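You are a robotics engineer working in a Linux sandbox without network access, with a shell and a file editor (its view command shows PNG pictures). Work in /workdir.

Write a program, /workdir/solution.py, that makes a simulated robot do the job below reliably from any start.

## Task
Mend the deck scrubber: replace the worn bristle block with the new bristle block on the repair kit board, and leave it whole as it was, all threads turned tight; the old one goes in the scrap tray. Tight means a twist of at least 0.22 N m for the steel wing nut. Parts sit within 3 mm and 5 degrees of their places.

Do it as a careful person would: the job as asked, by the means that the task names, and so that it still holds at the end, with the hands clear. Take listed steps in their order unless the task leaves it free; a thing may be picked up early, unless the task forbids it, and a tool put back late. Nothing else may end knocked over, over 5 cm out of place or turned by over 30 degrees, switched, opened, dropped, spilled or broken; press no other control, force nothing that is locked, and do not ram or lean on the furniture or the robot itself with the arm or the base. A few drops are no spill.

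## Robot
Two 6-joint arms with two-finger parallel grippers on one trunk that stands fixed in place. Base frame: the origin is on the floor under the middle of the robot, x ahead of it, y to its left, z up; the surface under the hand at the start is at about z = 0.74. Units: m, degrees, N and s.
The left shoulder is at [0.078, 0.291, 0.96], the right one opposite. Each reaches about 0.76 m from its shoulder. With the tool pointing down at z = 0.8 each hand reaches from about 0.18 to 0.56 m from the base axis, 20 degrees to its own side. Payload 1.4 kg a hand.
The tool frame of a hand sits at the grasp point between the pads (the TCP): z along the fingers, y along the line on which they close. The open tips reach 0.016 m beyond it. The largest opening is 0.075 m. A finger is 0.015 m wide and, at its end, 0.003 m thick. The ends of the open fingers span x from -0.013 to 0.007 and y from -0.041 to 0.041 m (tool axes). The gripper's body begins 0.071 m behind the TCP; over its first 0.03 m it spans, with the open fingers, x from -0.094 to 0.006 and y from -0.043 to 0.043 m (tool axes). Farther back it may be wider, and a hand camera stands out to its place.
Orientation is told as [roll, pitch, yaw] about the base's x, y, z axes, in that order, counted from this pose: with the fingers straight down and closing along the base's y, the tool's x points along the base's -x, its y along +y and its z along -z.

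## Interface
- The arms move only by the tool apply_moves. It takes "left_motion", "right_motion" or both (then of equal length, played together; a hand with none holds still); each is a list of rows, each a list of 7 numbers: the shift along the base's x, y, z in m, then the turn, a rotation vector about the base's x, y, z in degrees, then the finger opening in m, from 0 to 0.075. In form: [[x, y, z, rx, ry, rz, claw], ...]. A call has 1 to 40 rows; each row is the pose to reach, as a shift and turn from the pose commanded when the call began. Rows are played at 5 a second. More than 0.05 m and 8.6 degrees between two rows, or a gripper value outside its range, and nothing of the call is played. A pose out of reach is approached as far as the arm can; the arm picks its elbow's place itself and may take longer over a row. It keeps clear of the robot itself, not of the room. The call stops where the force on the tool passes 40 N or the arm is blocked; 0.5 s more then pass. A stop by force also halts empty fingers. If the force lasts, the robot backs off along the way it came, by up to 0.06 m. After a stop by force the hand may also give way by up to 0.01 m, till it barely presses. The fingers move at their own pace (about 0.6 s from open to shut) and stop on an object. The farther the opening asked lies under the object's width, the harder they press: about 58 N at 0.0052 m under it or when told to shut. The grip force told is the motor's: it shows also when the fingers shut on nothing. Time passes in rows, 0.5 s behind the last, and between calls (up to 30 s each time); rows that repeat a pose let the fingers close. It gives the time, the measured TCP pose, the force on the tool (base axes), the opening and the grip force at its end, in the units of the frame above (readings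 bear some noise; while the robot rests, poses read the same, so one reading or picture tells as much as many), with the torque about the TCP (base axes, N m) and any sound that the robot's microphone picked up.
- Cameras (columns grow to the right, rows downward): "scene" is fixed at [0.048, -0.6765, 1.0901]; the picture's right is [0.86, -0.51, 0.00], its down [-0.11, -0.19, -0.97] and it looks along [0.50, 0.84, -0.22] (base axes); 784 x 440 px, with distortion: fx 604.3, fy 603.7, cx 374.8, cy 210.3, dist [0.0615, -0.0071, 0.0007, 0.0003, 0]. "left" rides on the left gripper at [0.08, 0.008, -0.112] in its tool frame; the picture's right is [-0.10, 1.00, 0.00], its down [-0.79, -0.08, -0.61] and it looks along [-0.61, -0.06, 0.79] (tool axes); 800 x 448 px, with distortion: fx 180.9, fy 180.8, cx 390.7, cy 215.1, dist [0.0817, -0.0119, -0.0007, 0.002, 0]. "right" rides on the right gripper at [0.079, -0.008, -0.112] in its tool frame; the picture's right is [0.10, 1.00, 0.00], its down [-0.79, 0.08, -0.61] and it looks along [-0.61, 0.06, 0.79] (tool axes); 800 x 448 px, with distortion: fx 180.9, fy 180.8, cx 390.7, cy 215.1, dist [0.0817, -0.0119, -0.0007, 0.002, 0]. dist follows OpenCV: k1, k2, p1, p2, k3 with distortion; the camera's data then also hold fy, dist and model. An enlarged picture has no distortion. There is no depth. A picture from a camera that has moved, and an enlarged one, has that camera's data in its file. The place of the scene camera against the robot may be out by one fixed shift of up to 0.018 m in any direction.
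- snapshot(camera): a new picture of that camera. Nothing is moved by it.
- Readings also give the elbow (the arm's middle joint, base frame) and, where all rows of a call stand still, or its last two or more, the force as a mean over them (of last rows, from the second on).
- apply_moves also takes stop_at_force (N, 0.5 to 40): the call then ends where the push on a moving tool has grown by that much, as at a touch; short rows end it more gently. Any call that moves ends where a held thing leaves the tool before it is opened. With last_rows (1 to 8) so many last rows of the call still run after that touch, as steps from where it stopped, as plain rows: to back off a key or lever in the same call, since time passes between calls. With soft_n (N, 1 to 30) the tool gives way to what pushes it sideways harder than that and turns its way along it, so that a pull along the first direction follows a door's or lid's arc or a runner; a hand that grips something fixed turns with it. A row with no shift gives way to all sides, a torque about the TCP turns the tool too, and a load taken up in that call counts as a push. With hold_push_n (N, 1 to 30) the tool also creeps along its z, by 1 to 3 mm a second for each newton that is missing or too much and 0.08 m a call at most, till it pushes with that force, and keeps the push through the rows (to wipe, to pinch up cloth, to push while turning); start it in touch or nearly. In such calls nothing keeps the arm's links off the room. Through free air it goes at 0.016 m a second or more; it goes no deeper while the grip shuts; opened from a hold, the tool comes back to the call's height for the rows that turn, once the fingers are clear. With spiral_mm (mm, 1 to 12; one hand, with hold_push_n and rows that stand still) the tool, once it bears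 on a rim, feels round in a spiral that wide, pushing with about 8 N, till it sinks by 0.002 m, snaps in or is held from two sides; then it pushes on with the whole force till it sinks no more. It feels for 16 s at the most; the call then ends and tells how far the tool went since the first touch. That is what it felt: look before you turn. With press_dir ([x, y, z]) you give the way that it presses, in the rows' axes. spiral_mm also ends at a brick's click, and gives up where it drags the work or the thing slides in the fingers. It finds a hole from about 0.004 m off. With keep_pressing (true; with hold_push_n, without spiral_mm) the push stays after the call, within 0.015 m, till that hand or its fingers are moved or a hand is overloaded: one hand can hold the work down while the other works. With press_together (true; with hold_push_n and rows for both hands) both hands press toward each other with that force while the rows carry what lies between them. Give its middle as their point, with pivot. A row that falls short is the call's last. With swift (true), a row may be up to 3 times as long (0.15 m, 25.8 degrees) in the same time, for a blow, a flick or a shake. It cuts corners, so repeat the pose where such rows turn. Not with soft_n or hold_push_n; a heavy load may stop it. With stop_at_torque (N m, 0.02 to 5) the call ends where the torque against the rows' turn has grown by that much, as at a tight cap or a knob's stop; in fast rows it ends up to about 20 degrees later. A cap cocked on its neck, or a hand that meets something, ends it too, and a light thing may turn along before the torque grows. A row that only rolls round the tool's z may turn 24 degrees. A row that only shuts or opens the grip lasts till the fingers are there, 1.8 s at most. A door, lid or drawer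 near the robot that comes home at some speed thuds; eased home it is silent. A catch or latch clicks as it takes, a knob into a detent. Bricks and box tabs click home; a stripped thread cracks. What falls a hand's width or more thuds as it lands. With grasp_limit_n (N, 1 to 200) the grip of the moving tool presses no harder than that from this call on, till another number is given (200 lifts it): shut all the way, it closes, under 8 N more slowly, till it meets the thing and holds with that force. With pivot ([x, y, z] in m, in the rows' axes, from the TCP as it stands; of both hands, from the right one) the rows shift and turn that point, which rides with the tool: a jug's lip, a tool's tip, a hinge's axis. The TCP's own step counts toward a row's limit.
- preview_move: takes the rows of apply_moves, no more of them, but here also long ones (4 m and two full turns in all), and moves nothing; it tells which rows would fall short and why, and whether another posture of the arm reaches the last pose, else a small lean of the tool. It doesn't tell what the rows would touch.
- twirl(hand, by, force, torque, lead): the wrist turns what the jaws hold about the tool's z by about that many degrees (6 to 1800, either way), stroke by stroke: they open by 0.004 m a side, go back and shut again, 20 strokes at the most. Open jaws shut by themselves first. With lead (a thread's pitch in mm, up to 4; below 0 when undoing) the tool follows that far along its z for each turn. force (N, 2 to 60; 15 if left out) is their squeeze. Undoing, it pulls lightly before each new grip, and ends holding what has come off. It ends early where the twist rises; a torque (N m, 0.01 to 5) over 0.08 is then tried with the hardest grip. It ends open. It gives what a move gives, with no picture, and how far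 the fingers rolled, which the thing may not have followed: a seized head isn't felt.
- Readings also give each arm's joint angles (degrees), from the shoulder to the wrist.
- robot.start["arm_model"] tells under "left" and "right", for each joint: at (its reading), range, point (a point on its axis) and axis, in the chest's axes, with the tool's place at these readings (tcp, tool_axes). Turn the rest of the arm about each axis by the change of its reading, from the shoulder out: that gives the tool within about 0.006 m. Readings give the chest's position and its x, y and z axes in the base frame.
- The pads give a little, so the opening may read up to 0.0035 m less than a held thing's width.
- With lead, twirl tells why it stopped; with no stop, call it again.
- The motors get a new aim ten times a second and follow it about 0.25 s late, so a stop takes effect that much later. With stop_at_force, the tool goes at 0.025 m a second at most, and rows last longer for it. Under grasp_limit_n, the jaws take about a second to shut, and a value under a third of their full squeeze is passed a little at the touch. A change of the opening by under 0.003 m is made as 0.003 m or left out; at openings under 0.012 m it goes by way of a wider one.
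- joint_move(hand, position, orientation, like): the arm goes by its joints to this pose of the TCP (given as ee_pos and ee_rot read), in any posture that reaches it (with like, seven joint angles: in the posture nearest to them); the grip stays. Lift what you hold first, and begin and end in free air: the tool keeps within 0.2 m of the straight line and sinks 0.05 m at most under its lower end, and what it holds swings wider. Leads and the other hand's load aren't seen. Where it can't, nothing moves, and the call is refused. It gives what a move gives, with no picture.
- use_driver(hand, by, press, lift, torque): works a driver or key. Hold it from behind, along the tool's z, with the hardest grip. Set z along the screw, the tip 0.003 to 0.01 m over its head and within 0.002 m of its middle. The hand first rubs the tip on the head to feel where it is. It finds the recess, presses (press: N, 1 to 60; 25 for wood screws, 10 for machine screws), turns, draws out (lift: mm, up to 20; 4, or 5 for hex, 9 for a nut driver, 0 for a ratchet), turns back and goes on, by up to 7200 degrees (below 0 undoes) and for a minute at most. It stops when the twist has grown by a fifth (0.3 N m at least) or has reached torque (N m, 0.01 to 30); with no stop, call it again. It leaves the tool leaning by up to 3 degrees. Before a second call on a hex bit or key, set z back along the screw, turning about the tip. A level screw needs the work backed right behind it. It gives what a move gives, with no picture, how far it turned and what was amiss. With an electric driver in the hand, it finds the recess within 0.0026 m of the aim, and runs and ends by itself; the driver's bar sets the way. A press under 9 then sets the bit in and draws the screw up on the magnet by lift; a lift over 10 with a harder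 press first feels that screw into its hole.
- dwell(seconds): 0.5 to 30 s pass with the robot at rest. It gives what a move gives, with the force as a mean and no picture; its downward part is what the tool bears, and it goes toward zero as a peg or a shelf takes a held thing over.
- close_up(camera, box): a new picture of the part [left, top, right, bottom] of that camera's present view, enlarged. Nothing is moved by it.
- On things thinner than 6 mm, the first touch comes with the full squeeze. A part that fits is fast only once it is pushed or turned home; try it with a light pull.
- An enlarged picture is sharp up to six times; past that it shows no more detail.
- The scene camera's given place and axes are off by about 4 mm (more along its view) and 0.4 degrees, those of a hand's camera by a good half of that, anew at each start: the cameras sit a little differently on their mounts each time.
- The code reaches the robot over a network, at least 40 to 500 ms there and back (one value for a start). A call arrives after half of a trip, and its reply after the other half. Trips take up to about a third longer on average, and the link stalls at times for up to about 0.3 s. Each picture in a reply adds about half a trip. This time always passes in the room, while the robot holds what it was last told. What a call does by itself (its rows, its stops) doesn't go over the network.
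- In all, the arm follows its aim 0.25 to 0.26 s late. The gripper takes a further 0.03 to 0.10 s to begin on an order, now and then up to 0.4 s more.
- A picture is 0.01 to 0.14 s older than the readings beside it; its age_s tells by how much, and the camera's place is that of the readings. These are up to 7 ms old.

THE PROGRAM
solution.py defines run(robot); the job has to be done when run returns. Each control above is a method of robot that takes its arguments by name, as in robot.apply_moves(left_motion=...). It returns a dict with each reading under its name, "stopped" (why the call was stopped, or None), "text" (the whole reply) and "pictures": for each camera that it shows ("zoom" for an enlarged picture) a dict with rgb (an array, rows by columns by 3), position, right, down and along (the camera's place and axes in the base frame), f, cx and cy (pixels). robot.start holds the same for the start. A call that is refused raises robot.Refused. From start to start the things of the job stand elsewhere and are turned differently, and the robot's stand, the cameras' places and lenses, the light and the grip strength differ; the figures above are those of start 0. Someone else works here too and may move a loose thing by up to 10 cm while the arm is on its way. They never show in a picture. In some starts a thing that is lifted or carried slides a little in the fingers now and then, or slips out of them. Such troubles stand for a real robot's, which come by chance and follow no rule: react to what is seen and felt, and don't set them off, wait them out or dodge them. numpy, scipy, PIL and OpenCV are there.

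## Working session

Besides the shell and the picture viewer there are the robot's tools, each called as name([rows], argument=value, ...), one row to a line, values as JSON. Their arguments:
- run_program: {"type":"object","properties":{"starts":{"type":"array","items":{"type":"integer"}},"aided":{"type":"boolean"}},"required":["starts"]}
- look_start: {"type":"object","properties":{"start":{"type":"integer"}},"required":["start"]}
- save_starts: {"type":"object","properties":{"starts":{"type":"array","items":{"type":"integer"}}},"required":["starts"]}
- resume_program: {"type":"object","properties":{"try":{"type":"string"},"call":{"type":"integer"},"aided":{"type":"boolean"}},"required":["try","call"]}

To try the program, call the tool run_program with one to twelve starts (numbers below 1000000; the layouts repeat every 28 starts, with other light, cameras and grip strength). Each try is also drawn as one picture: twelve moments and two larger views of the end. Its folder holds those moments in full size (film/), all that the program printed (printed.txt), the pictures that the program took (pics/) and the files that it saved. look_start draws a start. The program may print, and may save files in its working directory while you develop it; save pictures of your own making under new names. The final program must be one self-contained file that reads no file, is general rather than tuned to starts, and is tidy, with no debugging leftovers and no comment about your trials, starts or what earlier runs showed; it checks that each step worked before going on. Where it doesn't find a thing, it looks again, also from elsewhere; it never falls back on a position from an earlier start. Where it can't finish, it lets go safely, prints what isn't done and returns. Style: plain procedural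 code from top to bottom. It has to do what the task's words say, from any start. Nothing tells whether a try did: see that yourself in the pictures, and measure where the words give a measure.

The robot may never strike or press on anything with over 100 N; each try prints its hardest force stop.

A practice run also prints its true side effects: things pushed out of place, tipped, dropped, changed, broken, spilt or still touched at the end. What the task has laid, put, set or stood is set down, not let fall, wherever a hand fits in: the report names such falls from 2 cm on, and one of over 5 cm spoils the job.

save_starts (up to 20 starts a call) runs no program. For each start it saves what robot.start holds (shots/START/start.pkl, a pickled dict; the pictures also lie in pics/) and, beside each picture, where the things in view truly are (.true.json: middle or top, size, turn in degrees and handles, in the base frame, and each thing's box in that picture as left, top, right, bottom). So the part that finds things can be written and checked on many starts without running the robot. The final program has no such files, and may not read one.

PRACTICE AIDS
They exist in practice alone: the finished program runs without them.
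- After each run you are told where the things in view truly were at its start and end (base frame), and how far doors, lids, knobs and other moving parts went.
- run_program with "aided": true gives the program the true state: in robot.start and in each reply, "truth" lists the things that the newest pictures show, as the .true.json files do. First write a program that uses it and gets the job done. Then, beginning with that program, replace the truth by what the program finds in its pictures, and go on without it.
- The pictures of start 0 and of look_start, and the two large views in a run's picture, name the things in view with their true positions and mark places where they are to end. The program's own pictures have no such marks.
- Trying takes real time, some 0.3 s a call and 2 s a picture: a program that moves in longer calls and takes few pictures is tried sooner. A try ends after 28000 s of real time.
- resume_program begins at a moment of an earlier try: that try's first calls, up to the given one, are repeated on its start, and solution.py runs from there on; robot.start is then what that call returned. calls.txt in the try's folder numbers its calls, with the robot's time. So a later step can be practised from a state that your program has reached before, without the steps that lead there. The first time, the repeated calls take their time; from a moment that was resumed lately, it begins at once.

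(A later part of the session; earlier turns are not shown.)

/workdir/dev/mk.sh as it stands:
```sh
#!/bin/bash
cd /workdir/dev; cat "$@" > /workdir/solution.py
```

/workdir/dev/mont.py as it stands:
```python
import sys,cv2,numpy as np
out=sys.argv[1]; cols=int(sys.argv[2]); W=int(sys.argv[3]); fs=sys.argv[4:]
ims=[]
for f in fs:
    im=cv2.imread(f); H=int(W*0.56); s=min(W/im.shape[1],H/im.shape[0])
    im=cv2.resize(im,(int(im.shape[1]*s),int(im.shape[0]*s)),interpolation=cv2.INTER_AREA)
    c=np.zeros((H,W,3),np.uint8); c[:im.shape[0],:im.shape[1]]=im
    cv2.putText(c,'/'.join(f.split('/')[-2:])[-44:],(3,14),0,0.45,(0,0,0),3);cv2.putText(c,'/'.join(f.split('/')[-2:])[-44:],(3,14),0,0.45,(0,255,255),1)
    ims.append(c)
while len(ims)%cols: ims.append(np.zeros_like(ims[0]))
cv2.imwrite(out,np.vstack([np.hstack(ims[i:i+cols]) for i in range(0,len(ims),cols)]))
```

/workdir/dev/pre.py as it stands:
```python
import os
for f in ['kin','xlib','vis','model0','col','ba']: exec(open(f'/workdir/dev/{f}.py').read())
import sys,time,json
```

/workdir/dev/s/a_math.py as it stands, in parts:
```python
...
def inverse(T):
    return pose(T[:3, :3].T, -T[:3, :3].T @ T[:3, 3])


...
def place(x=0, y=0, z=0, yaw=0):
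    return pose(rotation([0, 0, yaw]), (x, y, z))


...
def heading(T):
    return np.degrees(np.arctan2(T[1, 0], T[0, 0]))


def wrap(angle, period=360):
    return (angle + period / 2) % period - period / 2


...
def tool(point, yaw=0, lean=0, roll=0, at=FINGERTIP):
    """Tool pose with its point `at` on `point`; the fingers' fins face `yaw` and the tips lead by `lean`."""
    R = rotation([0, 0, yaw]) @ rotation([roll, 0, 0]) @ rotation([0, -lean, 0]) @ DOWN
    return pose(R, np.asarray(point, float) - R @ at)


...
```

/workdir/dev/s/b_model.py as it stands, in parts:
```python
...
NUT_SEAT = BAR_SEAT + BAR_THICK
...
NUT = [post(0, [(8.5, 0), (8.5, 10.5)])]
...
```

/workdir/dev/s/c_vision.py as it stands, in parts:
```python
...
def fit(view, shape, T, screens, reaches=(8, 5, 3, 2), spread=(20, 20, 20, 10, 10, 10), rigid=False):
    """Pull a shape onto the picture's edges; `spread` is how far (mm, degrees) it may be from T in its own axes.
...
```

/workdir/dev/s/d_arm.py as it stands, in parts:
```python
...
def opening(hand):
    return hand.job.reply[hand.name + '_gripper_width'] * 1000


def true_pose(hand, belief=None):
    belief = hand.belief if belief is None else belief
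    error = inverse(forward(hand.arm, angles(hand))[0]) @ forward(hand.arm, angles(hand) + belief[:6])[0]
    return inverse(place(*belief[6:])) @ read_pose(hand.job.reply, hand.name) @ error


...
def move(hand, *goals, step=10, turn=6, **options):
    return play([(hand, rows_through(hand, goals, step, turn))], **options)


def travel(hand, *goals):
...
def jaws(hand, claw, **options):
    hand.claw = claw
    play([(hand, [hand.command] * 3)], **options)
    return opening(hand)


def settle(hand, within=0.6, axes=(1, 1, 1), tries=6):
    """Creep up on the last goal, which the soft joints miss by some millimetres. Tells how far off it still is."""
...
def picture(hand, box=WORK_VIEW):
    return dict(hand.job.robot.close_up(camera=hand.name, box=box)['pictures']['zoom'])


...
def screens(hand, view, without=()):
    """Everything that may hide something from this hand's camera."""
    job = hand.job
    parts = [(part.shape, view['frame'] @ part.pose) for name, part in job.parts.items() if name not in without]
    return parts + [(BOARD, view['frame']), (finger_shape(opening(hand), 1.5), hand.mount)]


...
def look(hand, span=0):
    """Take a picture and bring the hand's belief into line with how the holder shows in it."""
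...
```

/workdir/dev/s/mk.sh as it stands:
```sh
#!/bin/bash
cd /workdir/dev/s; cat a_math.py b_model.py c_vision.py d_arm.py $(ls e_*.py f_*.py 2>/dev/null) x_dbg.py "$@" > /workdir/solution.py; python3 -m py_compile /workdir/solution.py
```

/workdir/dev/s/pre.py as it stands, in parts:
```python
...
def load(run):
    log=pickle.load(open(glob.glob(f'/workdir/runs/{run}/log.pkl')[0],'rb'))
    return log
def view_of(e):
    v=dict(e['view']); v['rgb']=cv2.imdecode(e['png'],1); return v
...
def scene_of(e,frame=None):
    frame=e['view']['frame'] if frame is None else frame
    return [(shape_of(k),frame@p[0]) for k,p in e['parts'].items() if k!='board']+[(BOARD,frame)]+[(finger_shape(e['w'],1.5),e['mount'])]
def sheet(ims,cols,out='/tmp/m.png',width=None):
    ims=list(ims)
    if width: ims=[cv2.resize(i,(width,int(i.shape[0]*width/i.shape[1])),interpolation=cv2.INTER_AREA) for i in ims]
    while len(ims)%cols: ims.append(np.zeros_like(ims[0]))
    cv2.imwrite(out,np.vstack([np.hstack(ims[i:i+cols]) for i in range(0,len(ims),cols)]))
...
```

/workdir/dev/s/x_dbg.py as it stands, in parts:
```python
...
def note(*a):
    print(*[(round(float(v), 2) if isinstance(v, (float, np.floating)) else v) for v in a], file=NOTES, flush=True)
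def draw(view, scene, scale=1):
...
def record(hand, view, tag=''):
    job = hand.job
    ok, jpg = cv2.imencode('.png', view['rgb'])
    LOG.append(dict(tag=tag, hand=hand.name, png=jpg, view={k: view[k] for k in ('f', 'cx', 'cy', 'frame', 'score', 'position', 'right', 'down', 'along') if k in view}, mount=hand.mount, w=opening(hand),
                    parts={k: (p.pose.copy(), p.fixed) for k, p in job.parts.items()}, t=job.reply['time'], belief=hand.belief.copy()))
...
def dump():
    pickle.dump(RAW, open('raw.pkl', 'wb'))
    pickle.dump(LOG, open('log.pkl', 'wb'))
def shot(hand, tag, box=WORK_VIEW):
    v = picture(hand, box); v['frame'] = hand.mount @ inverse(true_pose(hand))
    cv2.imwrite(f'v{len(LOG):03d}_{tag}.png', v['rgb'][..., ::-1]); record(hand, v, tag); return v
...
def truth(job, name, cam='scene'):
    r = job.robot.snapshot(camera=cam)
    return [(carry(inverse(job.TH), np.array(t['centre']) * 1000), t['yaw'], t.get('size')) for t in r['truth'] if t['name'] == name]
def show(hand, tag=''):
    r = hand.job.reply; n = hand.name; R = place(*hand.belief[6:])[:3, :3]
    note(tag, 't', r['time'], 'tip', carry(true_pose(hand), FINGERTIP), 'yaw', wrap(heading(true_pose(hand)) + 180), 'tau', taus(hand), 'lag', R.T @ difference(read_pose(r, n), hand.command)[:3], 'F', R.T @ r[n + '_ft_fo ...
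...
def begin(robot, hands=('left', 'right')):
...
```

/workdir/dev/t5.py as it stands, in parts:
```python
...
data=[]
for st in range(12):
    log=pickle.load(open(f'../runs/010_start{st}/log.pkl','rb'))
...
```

View /tmp/m.png

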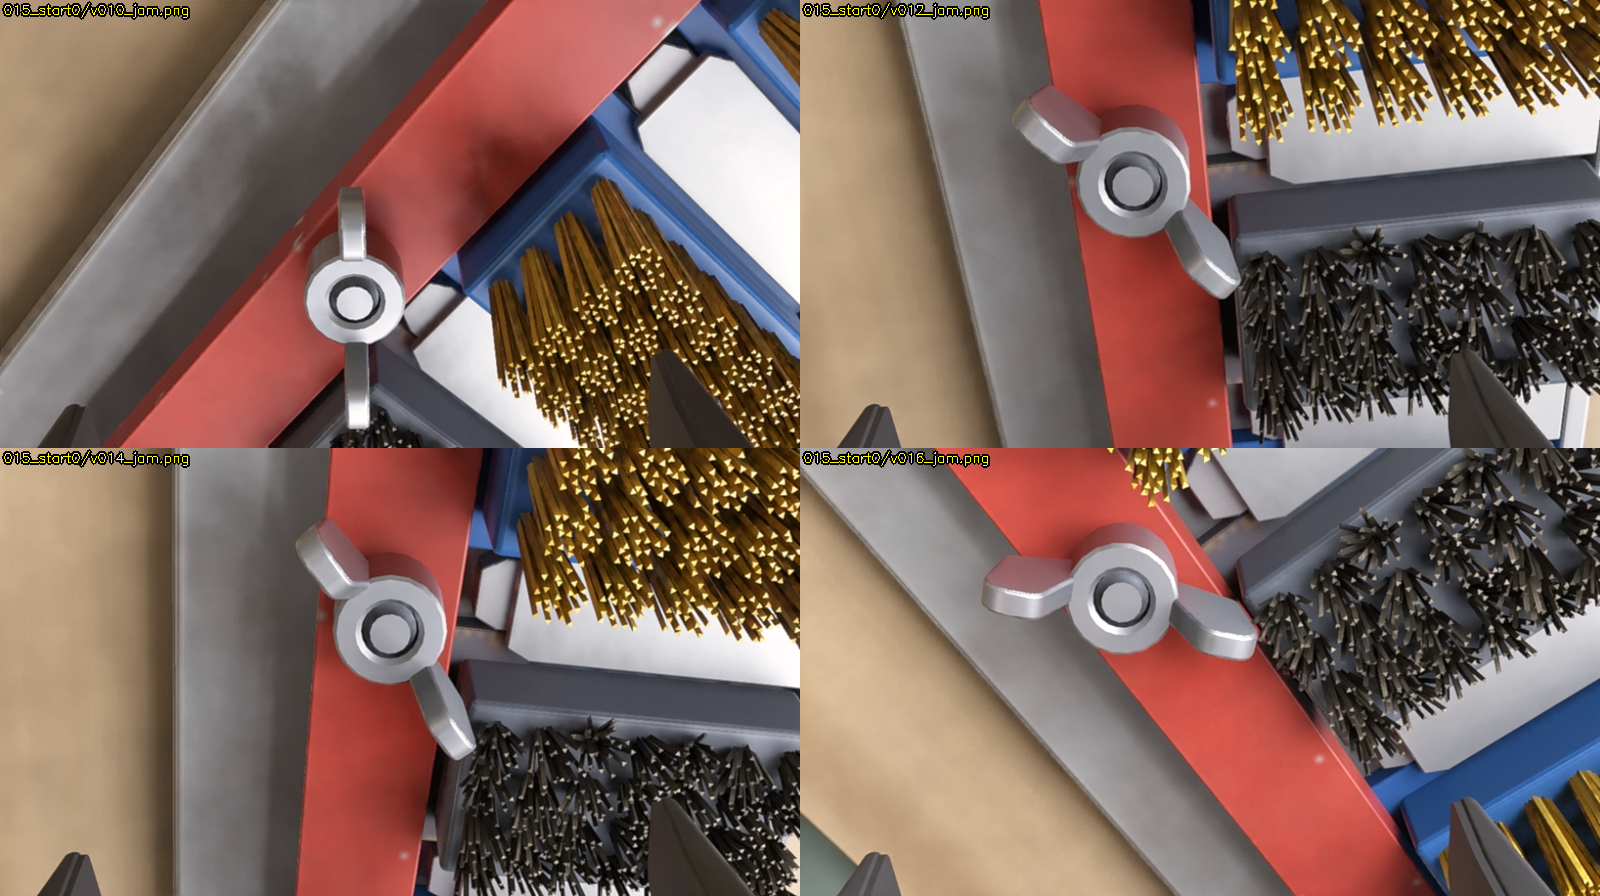

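```bash
cd /workdir/dev/s && cat >> x_dbg.py <<'EOF'
NUT_VIEW = [320, 150, 470, 234]
def see_nut(hand, z0=NUT_SEAT, yaws=range(0, 180, 15), box=NUT_VIEW):
    job = hand.job; view = picture(hand, box); view['frame'] = hand.mount @ inverse(true_pose(hand))
    scr = screens(hand, view, ['nut'])
    fits = [fit(view, NUT, view['frame'] @ place(z=z0, yaw=a), scr, (10, 6, 3, 2), (.3, .3, 3, .1, .1, 10)) for a in yaws]
    T, s, n = max(fits, key=lambda f: f[1]); job.parts['nut'].pose = N = inverse(view['frame']) @ T
    record(hand, view, 'nut'); note('nut', N[:3, 3], heading(N), s, n)
    return N
EOF
cat > e8.py <<'EOF'
def run(robot):
    job = begin(robot, ('left',)); L = job.left
    G = lambda z, a=0: place(yaw=a) @ tool((0, 14, z), -90, 8)
    mz = lambda: job.reply['left_moment'][2]
    def sweep(z, angles):
        out = []
        for a in angles:
            move(L, G(z, a)); out.append('%d:%.0f/%.2f/%.1f' % (a, wrap(heading(true_pose(L)) + 180) + 90, mz(), opening(L)))
            if job.reply['stopped']: note(job.reply['stopped']); break
        note(' '.join(out)); return a
    travel(L, G(80)); look(L); jaws(L, 11); zn = NUT_SEAT
    for k in range(5):
        move(L, G(zn + 30)); look(L); settle(L, 1); look(L); N = see_nut(L, zn); zn = N[2, 3]; a0 = wrap(heading(N), 180)
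        note(truth(job, 'steel wing nut', 'left'))
        if abs(a0) > 25: break
        move(L, G(zn + 24, a0)); move(L, G(zn + 12, a0), step=4); settle(L); jaws(L, 0); show(L, 'grip')
        a = sweep(zn + 12, range(int(a0) + 6, 184, 6))
        jaws(L, 11); move(L, G(zn + 40, a)); travel(L, G(75, 90), G(75, 0))
    dump()
EOF
./mk.sh e8.py
```

```text
(no output)
```

run_program(starts=[0], aided=true)

```text
start 0: the program ran to its end; ended at 69 s after 61 calls; force stops 0; side effects: none; picture: runs/016_start0/film.png
truly, at the start (base frame, m): bristle block middle [0.51, 0.134, 0.787], turned -90.0 degrees; bristle block middle [0.51, 0.078, 0.787], turned -90.0 degrees; bristle block middle [0.542, -0.215, 0.775], turned 134.0 degrees; bristle block middle [0.51, -0.034, 0.787], turned -90.0 degrees; clamp bar middle [0.476, 0.05, 0.772], turned -90.0 degrees; steel wing nut middle [0.476, 0.05, 0.788], turned -90.0 degrees; worn bristle block middle [0.51, 0.022, 0.778], turned -90.0 degrees; scrap top [0.505, 0.285, 0.753], turned -90.0 degrees; scrubber holder middle [0.497, 0.05, 0.769], turned -90.0 degrees; repair kit board middle [0.49, 0.05, 0.747], turned -90.0 degrees; scrap tray middle [0.505, 0.285, 0.763], turned -90.0 degrees
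truly, at the end (base frame, m): bristle block middle [0.509, 0.133, 0.787], turned -90.0 degrees; bristle block middle [0.509, 0.077, 0.787], turned -90.0 degrees; bristle block middle [0.542, -0.215, 0.775], turned 134.0 degrees; bristle block middle [0.51, -0.035, 0.787], turned -90.0 degrees; clamp bar middle [0.476, 0.049, 0.772], turned -89.0 degrees; steel wing nut middle [0.476, 0.049, 0.788], turned -50.0 degrees; worn bristle block middle [0.51, 0.022, 0.778], turned -90.0 degrees; scrap top [0.505, 0.285, 0.753], turned -90.0 degrees; scrubber holder middle [0.497, 0.049, 0.769], turned -90.0 degrees; repair kit board middle [0.49, 0.05, 0.747], turned -90.0 degrees; scrap tray middle [0.505, 0.285, 0.763], turned -90.0 degrees; blue work t-shirt middle [0.457, -0.553, 0.784], its own corners (two of the hem, then the upper outer ends) [[0.466, -0.647, 0.743], [0.439, -0.543, 0.742], [0.586, -0.634, 0.752], [0.398, -0.622, 0.741]], the middle of its top edge [0.49, -0.443, 0.745], 12% lying open
```

```bash
cd /workdir/runs; grep -v ^look 016_start0/notes.txt
```

```text
mount left [-3.32 -1.43  1.49  0.17  0.01 -0.15] 0.3
nut [ 0.19  0.01 29.48] 0.34 0.52 119
[(array([ 0.,  0., 39.]), -90.0, [0.04, 0.017, 0.021])]
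grip t 31.9 tip [-0.04 13.59 40.81] yaw -89.74 tau [-0.44 -1.48 -2.26 -1.54  0.24 -0.3 ] lag [-0.82  0.34  0.1 ] F [ 6.4 -2.5  1.2] M [ 0.08  0.08 -0.03] w 2.9 58.1  
stopped in row 1 (left hand): the held thing left the tool; the commanded pose is now the measured one
6:5/-0.13/2.9 12:11/-0.08/2.9 18:17/-0.09/2.6 24:24/-0.09/2.6 30:30/-0.04/2.6 36:36/-0.15/2.6 42:42/-0.06/2.6 48:46/-0.43/2.9 54:50/-0.67/3.2 60:56/-0.69/4.2 66:62/-0.71/5.1 72:68/-0.69/6.1 78:74/-0.64/7.0 84:80/-0.68/8.0 90:86/-0.57/9.0 96:93/-0.47/9.3 102:99/-0.45/9.9 108:106/-0.37/10.2 114:112/-0.22/10.2 120:119/-0.13/10.2 126:125/-0.04/9.6 132:131/0.02/9.0 138:138/0.04/0.0
nut [ 0.11 -0.15 29.41] 95.16 0.43 69
[(array([ 0., -1., 39.]), -50.0, [0.04, 0.017, 0.021])]
```

```bash
cd /workdir/dev/s && cat > e8.py <<'EOF'
def run(robot):
    job = begin(robot, ('left',)); L = job.left
    mz = lambda: job.reply['left_moment'][2]
    def sweep(z, angles):
        out = []
        for a in angles:
            move(L, G(z, a)); out.append('%d:%.0f/%.2f/%.1f' % (a, wrap(heading(true_pose(L)) + 180) + 90, mz(), opening(L)))
            if job.reply['stopped']: note(job.reply['stopped']); break
        note(' '.join(out)); return a
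    G = lambda z, a=0: place(yaw=a) @ tool((-0.5, 14, z), -90, lean)
    lean = 0
    travel(L, G(80)); look(L); jaws(L, 11); zn = NUT_SEAT
    for k in range(6):
        move(L, G(zn + 30)); look(L); settle(L, 1); look(L); N = see_nut(L, zn); zn = N[2, 3] - 1; a0 = wrap(heading(N), 180)
        note(truth(job, 'steel wing nut', 'left'))
        if abs(a0) > 65: break
        move(L, G(zn + 24, a0)); move(L, G(zn + 12, a0), step=4); settle(L); jaws(L, 0); show(L, 'grip')
        a = sweep(zn + 12, range(int(a0) + 6, 184, 6) if k else list(range(10, 101, 10)) + list(range(105, 184, 5)))
        jaws(L, 11); move(L, G(zn + 45, a)); lean = 8; travel(L, G(80, 90), G(80, 0))
    dump()
EOF
./mk.sh e8.py
```

```text
(no output)
```

run_program(starts=[0], aided=true)

```text
start 0: the program ran to its end; ended at 74 s after 62 calls; force stops 0; side effects: none; picture: runs/017_start0/film.png
truly, at the start (base frame, m): bristle block middle [0.51, 0.134, 0.787], turned -90.0 degrees; bristle block middle [0.51, 0.078, 0.787], turned -90.0 degrees; bristle block middle [0.542, -0.215, 0.775], turned 134.0 degrees; bristle block middle [0.51, -0.034, 0.787], turned -90.0 degrees; clamp bar middle [0.476, 0.05, 0.772], turned -90.0 degrees; steel wing nut middle [0.476, 0.05, 0.788], turned -90.0 degrees; worn bristle block middle [0.51, 0.022, 0.778], turned -90.0 degrees; scrap top [0.505, 0.285, 0.753], turned -90.0 degrees; scrubber holder middle [0.497, 0.05, 0.769], turned -90.0 degrees; repair kit board middle [0.49, 0.05, 0.747], turned -90.0 degrees; scrap tray middle [0.505, 0.285, 0.763], turned -90.0 degrees
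truly, at the end (base frame, m): bristle block middle [0.509, 0.135, 0.787], turned -90.0 degrees; bristle block middle [0.509, 0.079, 0.787], turned -91.0 degrees; bristle block middle [0.542, -0.215, 0.775], turned 134.0 degrees; bristle block middle [0.51, -0.033, 0.787], turned -90.0 degrees; clamp bar middle [0.476, 0.051, 0.772], turned -90.0 degrees; steel wing nut middle [0.476, 0.051, 0.789], turned 89.0 degrees; worn bristle block middle [0.51, 0.023, 0.778], turned -90.0 degrees; scrap top [0.505, 0.285, 0.753], turned -90.0 degrees; scrubber holder middle [0.497, 0.051, 0.769], turned -90.0 degrees; repair kit board middle [0.49, 0.05, 0.747], turned -90.0 degrees; scrap tray middle [0.505, 0.285, 0.763], turned -90.0 degrees; blue work t-shirt middle [0.457, -0.553, 0.784], its own corners (two of the hem, then the upper outer ends) [[0.466, -0.647, 0.743], [0.439, -0.543, 0.742], [0.586, -0.634, 0.752], [0.398, -0.622, 0.741]], the middle of its top edge [0.49, -0.443, 0.745], 12% lying open
```

```bash
cd /workdir/runs; grep -v ^look 017_start0/notes.txt
```

```text
mount left [-2.65 -1.45  1.56  0.17  0.01 -0.14] 0.31
nut [ 0.18  0.05 29.56] 0.33 0.55 113
[(array([ 0.,  0., 39.]), -90.0, [0.04, 0.017, 0.021])]
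grip t 29.4 tip [ 0.34 13.9  40.46] yaw -89.7 tau [ 0.31 -2.09 -2.4  -1.52  0.04 -0.27] lag [-1.03 -0.04 -0.21] F [ 5.46 -3.86  2.4 ] M [ 0.    0.04 -0.03] w 2.6 57.6  
10:9/-0.10/2.6 20:19/-0.11/2.6 30:29/-0.06/2.6 40:39/-0.10/2.6 50:47/-0.48/2.9 60:55/-0.72/4.2 70:65/-0.71/5.8 80:74/-0.90/7.4 90:79/-1.93/7.7 100:99/-0.09/2.6 105:104/-0.09/2.6 110:109/-0.05/2.6 115:114/-0.10/2.6 120:120/-0.08/2.6 125:124/-0.09/2.6 130:129/-0.20/2.6 135:132/-0.38/2.9 140:136/-0.60/3.2 145:143/-0.38/2.9 150:149/-0.04/2.6 155:154/-0.07/2.6 160:160/-0.08/2.6 165:165/-0.09/2.6 170:170/-0.08/2.6 175:175/-0.05/2.6 180:179/-0.05/2.6
nut [ 0.35 -0.14 30.35] 110.57 0.48 61
[(array([ 0.,  1., 40.]), 89.0, [0.04, 0.017, 0.021])]
```

```bash
cd /workdir/dev/s && python3 - <<'EOF'
s=open('e8.py').read()
s=s.replace("""N = see_nut(L, zn); zn = N[2, 3] - 1; a0 = wrap(heading(N), 180)
        note(truth(job, 'steel wing nut', 'left'))""","""N = see_nut(L, zn)
        t = truth(job, 'steel wing nut', 'left')[0]; note(t); zn = t[0][2] - 10.5; a0 = wrap(t[1] + 90, 180)""").replace("range(6)","range(12)").replace("range(int(a0) + 6, 184, 6) if k","[10, 20, 30, 40, 45, 50, 55, 60, 70, 85, 100, 115, 125, 130, 135, 140, 145, 150, 165, 180] if k")
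open('e8.py','w').write(s)
EOF
./mk.sh e8.py; python3 - <<'EOF'
exec(open('/workdir/dev/s/pre.py').read())
log=load('017_start0'); print([(i,e['tag']) for i,e in enumerate(log)])
sheet([draw(view_of(e),scene_of(e)) for e in log if e['tag']=='nut'],2)
EOF
```

```text
[(0, ''), (1, ''), (2, ''), (3, ''), (4, ''), (5, 'nut'), (6, ''), (7, ''), (8, 'nut')]
```

View /tmp/m.png

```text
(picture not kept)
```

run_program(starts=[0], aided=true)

```text
start 0: the program ran to its end; ended at 505 s after 402 calls; force stops 0; side effects: none; picture: runs/018_start0/film.png
truly, at the start (base frame, m): bristle block middle [0.51, 0.134, 0.787], turned -90.0 degrees; bristle block middle [0.51, 0.078, 0.787], turned -90.0 degrees; bristle block middle [0.542, -0.215, 0.775], turned 134.0 degrees; bristle block middle [0.51, -0.034, 0.787], turned -90.0 degrees; clamp bar middle [0.476, 0.05, 0.772], turned -90.0 degrees; steel wing nut middle [0.476, 0.05, 0.788], turned -90.0 degrees; worn bristle block middle [0.51, 0.022, 0.778], turned -90.0 degrees; scrap top [0.505, 0.285, 0.753], turned -90.0 degrees; scrubber holder middle [0.497, 0.05, 0.769], turned -90.0 degrees; repair kit board middle [0.49, 0.05, 0.747], turned -90.0 degrees; scrap tray middle [0.505, 0.285, 0.763], turned -90.0 degrees
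truly, at the end (base frame, m): bristle block middle [0.508, 0.132, 0.787], turned -89.0 degrees; bristle block middle [0.509, 0.077, 0.787], turned -89.0 degrees; bristle block middle [0.543, -0.216, 0.775], turned 134.0 degrees; bristle block middle [0.51, -0.036, 0.787], turned -89.0 degrees; clamp bar middle [0.475, 0.048, 0.772], turned -89.0 degrees; steel wing nut middle [0.476, 0.048, 0.789], turned 129.0 degrees; worn bristle block middle [0.51, 0.021, 0.778], turned -89.0 degrees; scrap top [0.504, 0.284, 0.753], turned -90.0 degrees; scrubber holder middle [0.497, 0.048, 0.769], turned -89.0 degrees; repair kit board middle [0.49, 0.049, 0.747], turned -90.0 degrees; scrap tray middle [0.504, 0.284, 0.763], turned -90.0 degrees; blue work t-shirt middle [0.457, -0.553, 0.784], its own corners (two of the hem, then the upper outer ends) [[0.466, -0.647, 0.743], [0.439, -0.543, 0.742], [0.586, -0.634, 0.752], [0.398, -0.622, 0.741]], the middle of its top edge [0.49, -0.443, 0.745], 12% lying open
```

```bash
cd /workdir/runs; grep -v -e ^look -e ^grip 018_start0/notes.txt
```

```text
mount left [-3.32 -1.43  1.49  0.17  0.01 -0.15] 0.3
nut [ 0.27  0.1  29.57] 0.22 0.59 112
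(array([ 0.,  0., 39.]), -90.0, [0.04, 0.017, 0.021])
10:9/-0.12/2.6 20:19/-0.14/2.6 30:29/-0.09/2.6 40:39/-0.07/2.6 50:47/-0.49/2.9 60:55/-0.70/4.2 70:65/-0.70/5.8 80:74/-0.84/7.4 90:79/-1.72/8.0 100:99/-0.09/2.6 105:104/-0.05/2.6 110:109/-0.08/2.6 115:114/-0.08/2.6 120:119/-0.06/2.6 125:124/-0.10/2.6 130:129/-0.15/2.6 135:134/-0.13/2.6 140:139/-0.11/2.6 145:144/-0.08/2.6 150:149/-0.06/2.6 155:155/-0.07/2.6 160:159/-0.12/2.6 165:164/-0.09/2.6 170:169/-0.06/2.6 175:174/-0.09/2.6 180:179/-0.10/2.6
nut [ 0.25  0.04 30.21] -1.26 0.52 115
(array([ 0.,  1., 40.]), 89.0, [0.04, 0.017, 0.021])
stopped in row 1 (left hand): the held thing left the tool; the commanded pose is now the measured one
10:9/-0.11/2.6 20:19/-0.11/2.6 30:29/-0.11/2.6 40:39/-0.11/2.6 45:44/-0.18/2.6 50:47/-0.44/2.9 55:51/-0.67/3.2 60:55/-0.68/3.8 70:66/-0.74/5.4 85:81/-0.56/7.7 100:97/-0.46/9.3 115:112/-0.21/10.2 125:123/-0.09/9.9 130:129/0.06/9.3 135:134/-0.02/0.0
nut [-0.01 -0.06 30.24] 36.79 0.6 64
(array([ 0.,  0., 40.]), 129.0, [0.04, 0.017, 0.021])
stopped in row 1 (left hand): the held thing left the tool; the commanded pose is now the measured one
10:11/0.09/2.9 20:20/-0.09/2.9 30:30/-0.05/2.9 40:39/-0.10/2.9 45:44/-0.14/2.9 50:47/-0.43/3.2 55:51/-0.61/3.5 60:56/-0.79/4.2 70:66/-0.76/5.8 85:81/-0.63/8.3 100:97/-0.49/9.9 115:112/-0.23/10.6 125:123/-0.07/10.2 130:129/0.04/9.0 135:134/-0.03/9.0 140:140/-0.04/0.0
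nut [ 0.69  0.06 30.36] 37.79 0.54 90
(array([ 0.,  0., 40.]), 128.0, [0.04, 0.017, 0.021])
stopped in row 1 (left hand): the held thing left the tool; the commanded pose is now the measured one
10:11/0.09/2.9 20:20/-0.09/2.9 30:30/-0.06/2.9 40:40/-0.04/2.9 45:44/-0.21/2.9 50:48/-0.40/3.2 55:51/-0.65/3.5 60:56/-0.69/4.2 70:66/-0.67/5.8 85:81/-0.57/8.0 100:97/-0.42/9.6 115:113/-0.23/10.2 125:124/-0.04/9.6 130:130/-0.06/0.0
nut [ 0.04 -0.03 30.19] 34.22 0.59 62
(array([ 0.,  0., 40.]), 126.0, [0.04, 0.017, 0.021])
stopped in row 1 (left hand): the held thing left the tool; the commanded pose is now the measured one
10:11/0.07/2.6 20:20/-0.05/2.6 30:30/-0.05/2.6 40:39/-0.09/2.6 45:44/-0.22/2.6 50:47/-0.51/2.9 55:51/-0.70/3.2 60:55/-0.71/3.8 70:66/-0.67/5.8 85:81/-0.64/8.0 100:97/-0.45/9.6 115:113/-0.23/10.2 125:123/-0.04/9.9 130:129/0.04/9.3 135:135/-0.05/0.0
nut [ 0.16 -0.06 30.14] 36.8 0.57 65
(array([ 0., -1., 40.]), 129.0, [0.04, 0.017, 0.021])
stopped in row 1 (left hand): the held thing left the tool; the commanded pose is now the measured one
10:11/0.06/2.9 20:20/-0.06/2.6 30:30/-0.06/2.6 40:39/-0.08/2.6 45:44/-0.23/2.6 50:47/-0.41/2.9 55:51/-0.70/3.5 60:55/-0.71/4.2 70:66/-0.69/5.8 85:81/-0.67/8.0 100:97/-0.46/9.9 115:113/-0.24/10.6 125:124/-0.03/9.9 130:129/0.05/9.6 135:135/-0.01/0.0
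nut [ 0.13  0.07 30.32] 39.16 0.55 73
(array([ 0., -1., 40.]), 131.0, [0.04, 0.017, 0.021])
stopped in row 1 (left hand): the held thing left the tool; the commanded pose is now the measured one
10:11/0.07/2.6 20:20/-0.10/2.6 30:30/-0.06/2.6 40:40/-0.02/2.6 45:44/-0.23/2.6 50:47/-0.42/2.9 55:51/-0.67/3.2 60:56/-0.67/4.2 70:66/-0.75/5.8 85:81/-0.66/8.3 100:97/-0.47/9.9 115:113/-0.21/10.6 125:124/0.00/9.9 130:129/0.07/9.0 135:131/-0.04/0.0
nut [ 0.08 -0.07 30.06] 37.33 0.57 71
(array([ 0., -1., 40.]), 129.0, [0.04, 0.017, 0.021])
stopped in row 2 (left hand): the held thing left the tool; the commanded pose is now the measured one
10:11/0.08/2.9 20:20/-0.07/2.9 30:30/-0.10/2.9 40:39/-0.06/2.9 45:44/-0.16/2.9 50:48/-0.42/3.2 55:51/-0.62/3.5 60:56/-0.69/4.2 70:66/-0.75/5.8 85:81/-0.58/8.0 100:97/-0.35/9.0 115:113/-0.14/9.0 125:125/0.02/0.0
nut [ 0.03 -0.   30.24] 39.93 0.63 61
(array([ 0., -1., 40.]), 132.0, [0.04, 0.017, 0.021])
stopped in row 2 (left hand): the held thing left the tool; the commanded pose is now the measured one
10:11/0.05/2.9 20:20/-0.08/2.9 30:30/-0.08/2.9 40:40/-0.03/2.9 45:44/-0.19/2.9 50:48/-0.46/3.2 55:51/-0.68/3.5 60:56/-0.69/4.2 70:66/-0.69/6.1 85:81/-0.62/8.0 100:97/-0.47/9.6 115:113/-0.15/9.6 125:125/-0.01/0.0
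nut [ 0.49 -0.16 30.19] 38.3 0.47 65
(array([ 0., -2., 40.]), 131.0, [0.04, 0.017, 0.021])
stopped in row 1 (left hand): the held thing left the tool; the commanded pose is now the measured one
10:11/0.04/2.6 20:20/-0.07/2.6 30:30/-0.07/2.6 40:40/-0.08/2.6 45:44/-0.20/2.6 50:47/-0.44/2.9 55:52/-0.62/3.2 60:56/-0.63/3.8 70:66/-0.64/5.8 85:81/-0.56/7.7 100:97/-0.43/9.0 115:113/-0.18/9.6 125:124/-0.03/9.0 130:130/0.01/0.0
nut [-0.01 -0.08 30.12] 35.88 0.64 67
(array([ 0., -2., 40.]), 128.0, [0.04, 0.017, 0.021])
stopped in row 1 (left hand): the held thing left the tool; the commanded pose is now the measured one
10:11/0.12/2.9 20:20/-0.08/2.9 30:30/-0.08/2.9 40:40/-0.06/2.9 45:44/-0.18/2.9 50:47/-0.43/3.2 55:51/-0.61/3.5 60:56/-0.67/4.2 70:66/-0.71/5.8 85:81/-0.57/8.0 100:97/-0.41/9.0 115:113/-0.15/9.3 125:123/0.02/1.3 130:126/0.00/0.0
nut [ 0.11 -0.04 30.25] 40.02 0.62 60
(array([ 0., -2., 40.]), 132.0, [0.04, 0.017, 0.021])
stopped in row 1 (left hand): the held thing left the tool; the commanded pose is now the measured one
10:11/0.07/2.9 20:20/-0.10/2.9 30:30/-0.11/2.9 40:40/-0.09/2.9 45:44/-0.16/2.9 50:48/-0.45/3.2 55:51/-0.67/3.5 60:56/-0.70/4.2 70:66/-0.70/5.8 85:81/-0.64/8.3 100:97/-0.46/9.9 115:113/-0.24/10.6 125:124/-0.04/10.2 130:130/-0.07/0.0
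```

```bash
cd /workdir/dev/s && cat > e8.py <<'EOF'
def run(robot):
    job = begin(robot, ('left',)); L = job.left
    mz = lambda: job.reply['left_moment'][2]
    def sweep(z, angles):
        out = []
        for a in angles:
            move(L, G(z, a)); out.append('%d:%.0f/%.2f/%.1f' % (a, wrap(heading(true_pose(L)) + 180), mz(), opening(L)))
            if job.reply['stopped']: note(job.reply['stopped']); break
        note(' '.join(out)); return a
    G = lambda z, a=0: tool((0, 0, z), a, 27)
    travel(L, G(80, -80)); look(L); jaws(L, 22); zn = NUT_SEAT
    for k in range(3):
        move(L, G(zn + 40, -80)); look(L); settle(L, 1); look(L)
        t = truth(job, 'steel wing nut', 'left')[0]; note(t); zn = t[0][2] - 10.5; a0 = wrap(t[1] + 45, 180) - 45
        if a0 < -115: break
        a0 = max(a0, -85)
        move(L, G(zn + 24, a0)); move(L, G(zn + 6, a0), step=4); settle(L); show(L, 'down'); jaws(L, 0); show(L, 'grip'); shot(L, 'grip', NUT_VIEW)
        a = sweep(zn + 6, [a for a in [-70, -60] + list(range(-50, 0, 4)) + [0, 15, 30, 35, 40, 45, 50, 55, 60, 70, 80, 90] if a > a0])
        shot(L, 'end', NUT_VIEW); jaws(L, 22); move(L, G(zn + 45, a)); travel(L, G(80, 0), G(80, -80))
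    note(truth(job, 'steel wing nut', 'left')[0])
    dump()
EOF
./mk.sh e8.py
```

```text
(no output)
```

run_program(starts=[0], aided=true)

```text
start 0: the program ran to its end; ended at 137 s after 118 calls; force stops 1, the hardest at 40 N; side effects: none; picture: runs/019_start0/film.png
truly, at the start (base frame, m): bristle block middle [0.51, 0.134, 0.787], turned -90.0 degrees; bristle block middle [0.51, 0.078, 0.787], turned -90.0 degrees; bristle block middle [0.542, -0.215, 0.775], turned 134.0 degrees; bristle block middle [0.51, -0.034, 0.787], turned -90.0 degrees; clamp bar middle [0.476, 0.05, 0.772], turned -90.0 degrees; steel wing nut middle [0.476, 0.05, 0.788], turned -90.0 degrees; worn bristle block middle [0.51, 0.022, 0.778], turned -90.0 degrees; scrap top [0.505, 0.285, 0.753], turned -90.0 degrees; scrubber holder middle [0.497, 0.05, 0.769], turned -90.0 degrees; repair kit board middle [0.49, 0.05, 0.747], turned -90.0 degrees; scrap tray middle [0.505, 0.285, 0.763], turned -90.0 degrees
truly, at the end (base frame, m): bristle block middle [0.508, 0.131, 0.789], turned -93.0 degrees; bristle block middle [0.505, 0.075, 0.79], turned -93.0 degrees; bristle block middle [0.543, -0.216, 0.775], turned 134.0 degrees; bristle block middle [0.498, -0.036, 0.793], turned -93.0 degrees; clamp bar middle [0.469, 0.048, 0.775], turned -93.0 degrees; steel wing nut middle [0.47, 0.049, 0.791], turned -52.0 degrees; worn bristle block middle [0.502, 0.019, 0.782], turned -93.0 degrees; scrap top [0.505, 0.284, 0.753], turned -90.0 degrees; scrubber holder middle [0.491, 0.047, 0.772], turned -93.0 degrees; repair kit board middle [0.49, 0.049, 0.747], turned -90.0 degrees; scrap tray middle [0.505, 0.284, 0.763], turned -90.0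 degrees; blue work t-shirt middle [0.457, -0.553, 0.784], its own corners (two of the hem, then the upper outer ends) [[0.466, -0.647, 0.743], [0.439, -0.543, 0.742], [0.586, -0.634, 0.752], [0.398, -0.622, 0.741]], the middle of its top edge [0.49, -0.443, 0.745], 12% lying open
```

```bash
cd /workdir/runs; grep -v -e ^look 019_start0/notes.txt | cut -c1-700;  python3 ../dev/mont.py /tmp/m.png 3 520 019_start0/v*.png
```

```text
mount left [-3.13 -1.54  1.94  0.16  0.   -0.13] 0.32
(array([ 0.,  0., 39.]), -90.0, [0.04, 0.017, 0.021])
down t 27.4 tip [-2.33  0.58 36.67] yaw -84.26 tau [ 0.04 -9.11 -4.42 -0.13 -0.15  0.17] lag [ 7.52 -1.84 -9.52] F [-4.02  1.43 20.5 ] M [ 0.33 -0.61  0.31] w 21.1 0.0  
grip t 28.5 tip [-1.72  4.73 39.13] yaw -84.05 tau [-0.63 -2.19 -1.27 -0.13 -0.01 -0.05] lag [0. 0. 0.] F [0.68 1.31 4.9 ] M [-0.06  0.09 -0.07] w 2.6 57.6 stopped in row 1 (left hand): the force on the tool passed its limit at 40 N (the readings are from after the stop); the commanded pose is now the measured one 
stopped in row 1 (left hand): the held thing left the tool; the commanded pose is now the measured one
-70:-70/-0.12/2.6 -60:-60/-0.12/2.6 -50:-50/-0.11/2.6 -46:-47/-0.21/2.6 -42:-44/-0.42/2.9 -38:-41/-0.57/3.2 -34:-38/-0.75/3.5 -30:-33/-0.72/4.2 -26:-30/-0.69/4.8 -22:-26/-0.82/5.4 -18:-23/-0.83/5.8 -14:-19/-0.82/6.7 -10:-15/-0.78/7.0 -6:-10/-0.64/7.7 -2:-4/-0.05/0.0 0:-4/-0.01/0.0
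(array([-5.,  0., 42.]), -73.0, [0.04, 0.017, 0.021])
down t 73.1 tip [ 0.38 -0.31 37.22] yaw -73.27 tau [-0.09  0.42  1.08  0.76  0.01  0.11] lag [1.44 1.25 0.75] F [-2.68  1.68  0.2 ] M [-0.    0.03  0.  ] w 22.1 0.0  
grip t 74.7 tip [ 1.89 -0.36 36.8 ] yaw -73.26 tau [-0.18 -0.66 -1.16 -0.67  0.01 -0.08] lag [0.14 1.29 1.15] F [ 2.85 -1.07  0.6 ] M [-0.    0.09 -0.02] w 15.4 58.2  
stopped in row 1 (left hand): the held thing left the tool; the commanded pose is now the measured one
-70:-70/-0.07/15.4 -60:-60/-0.06/2.6 -50:-50/-0.11/2.6 -46:-47/-0.23/2.9 -42:-43/-0.44/2.9 -38:-40/-0.41/3.2 -34:-36/-0.53/3.5 -30:-32/-0.50/3.8 -26:-28/-0.56/4.2 -22:-24/-0.53/4.5 -18:-18/0.03/0.0
(array([-6., -1., 42.]), -53.0, [0.04, 0.017, 0.021])
down t 111.8 tip [ 1.01 -0.97 37.83] yaw -53.01 tau [-0.13  0.13  0.87  0.63  0.   -0.01] lag [ 0.45  1.35 -0.47] F [-2.46  1.82  0.7 ] M [-0.03 -0.01 -0.06] w 22.1 0.0  
grip t 113.4 tip [-1.14 -0.03 38.27] yaw -52.34 tau [ 0.22 -0.64  1.02  1.1  -0.35  0.23] lag [ 2.57  0.51 -0.87] F [-4.77  2.15  3.5 ] M [-0.15  0.22 -0.01] w 2.9 58.5  
stopped in row 2 (left hand): the held thing left the tool; the commanded pose is now the measured one
-50:-50/-0.11/2.9 -46:-46/-0.29/2.9 -42:-43/-0.46/2.9 -38:-40/-0.64/3.2 -34:-37/-0.82/3.8 -30:-34/-0.75/4.2 -26:-30/-0.77/5.1 -22:-26/-0.84/5.8 -18:-22/-0.86/6.4 -14:-17/-0.79/7.0 -10:-13/-0.81/7.7 -6:-9/-0.75/8.3 -2:-5/-0.63/8.6 0:-2/-0.56/8.6 15:9/0.00/0.0
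(array([-6., -1., 42.]), -52.0, [0.04, 0.017, 0.021])
```

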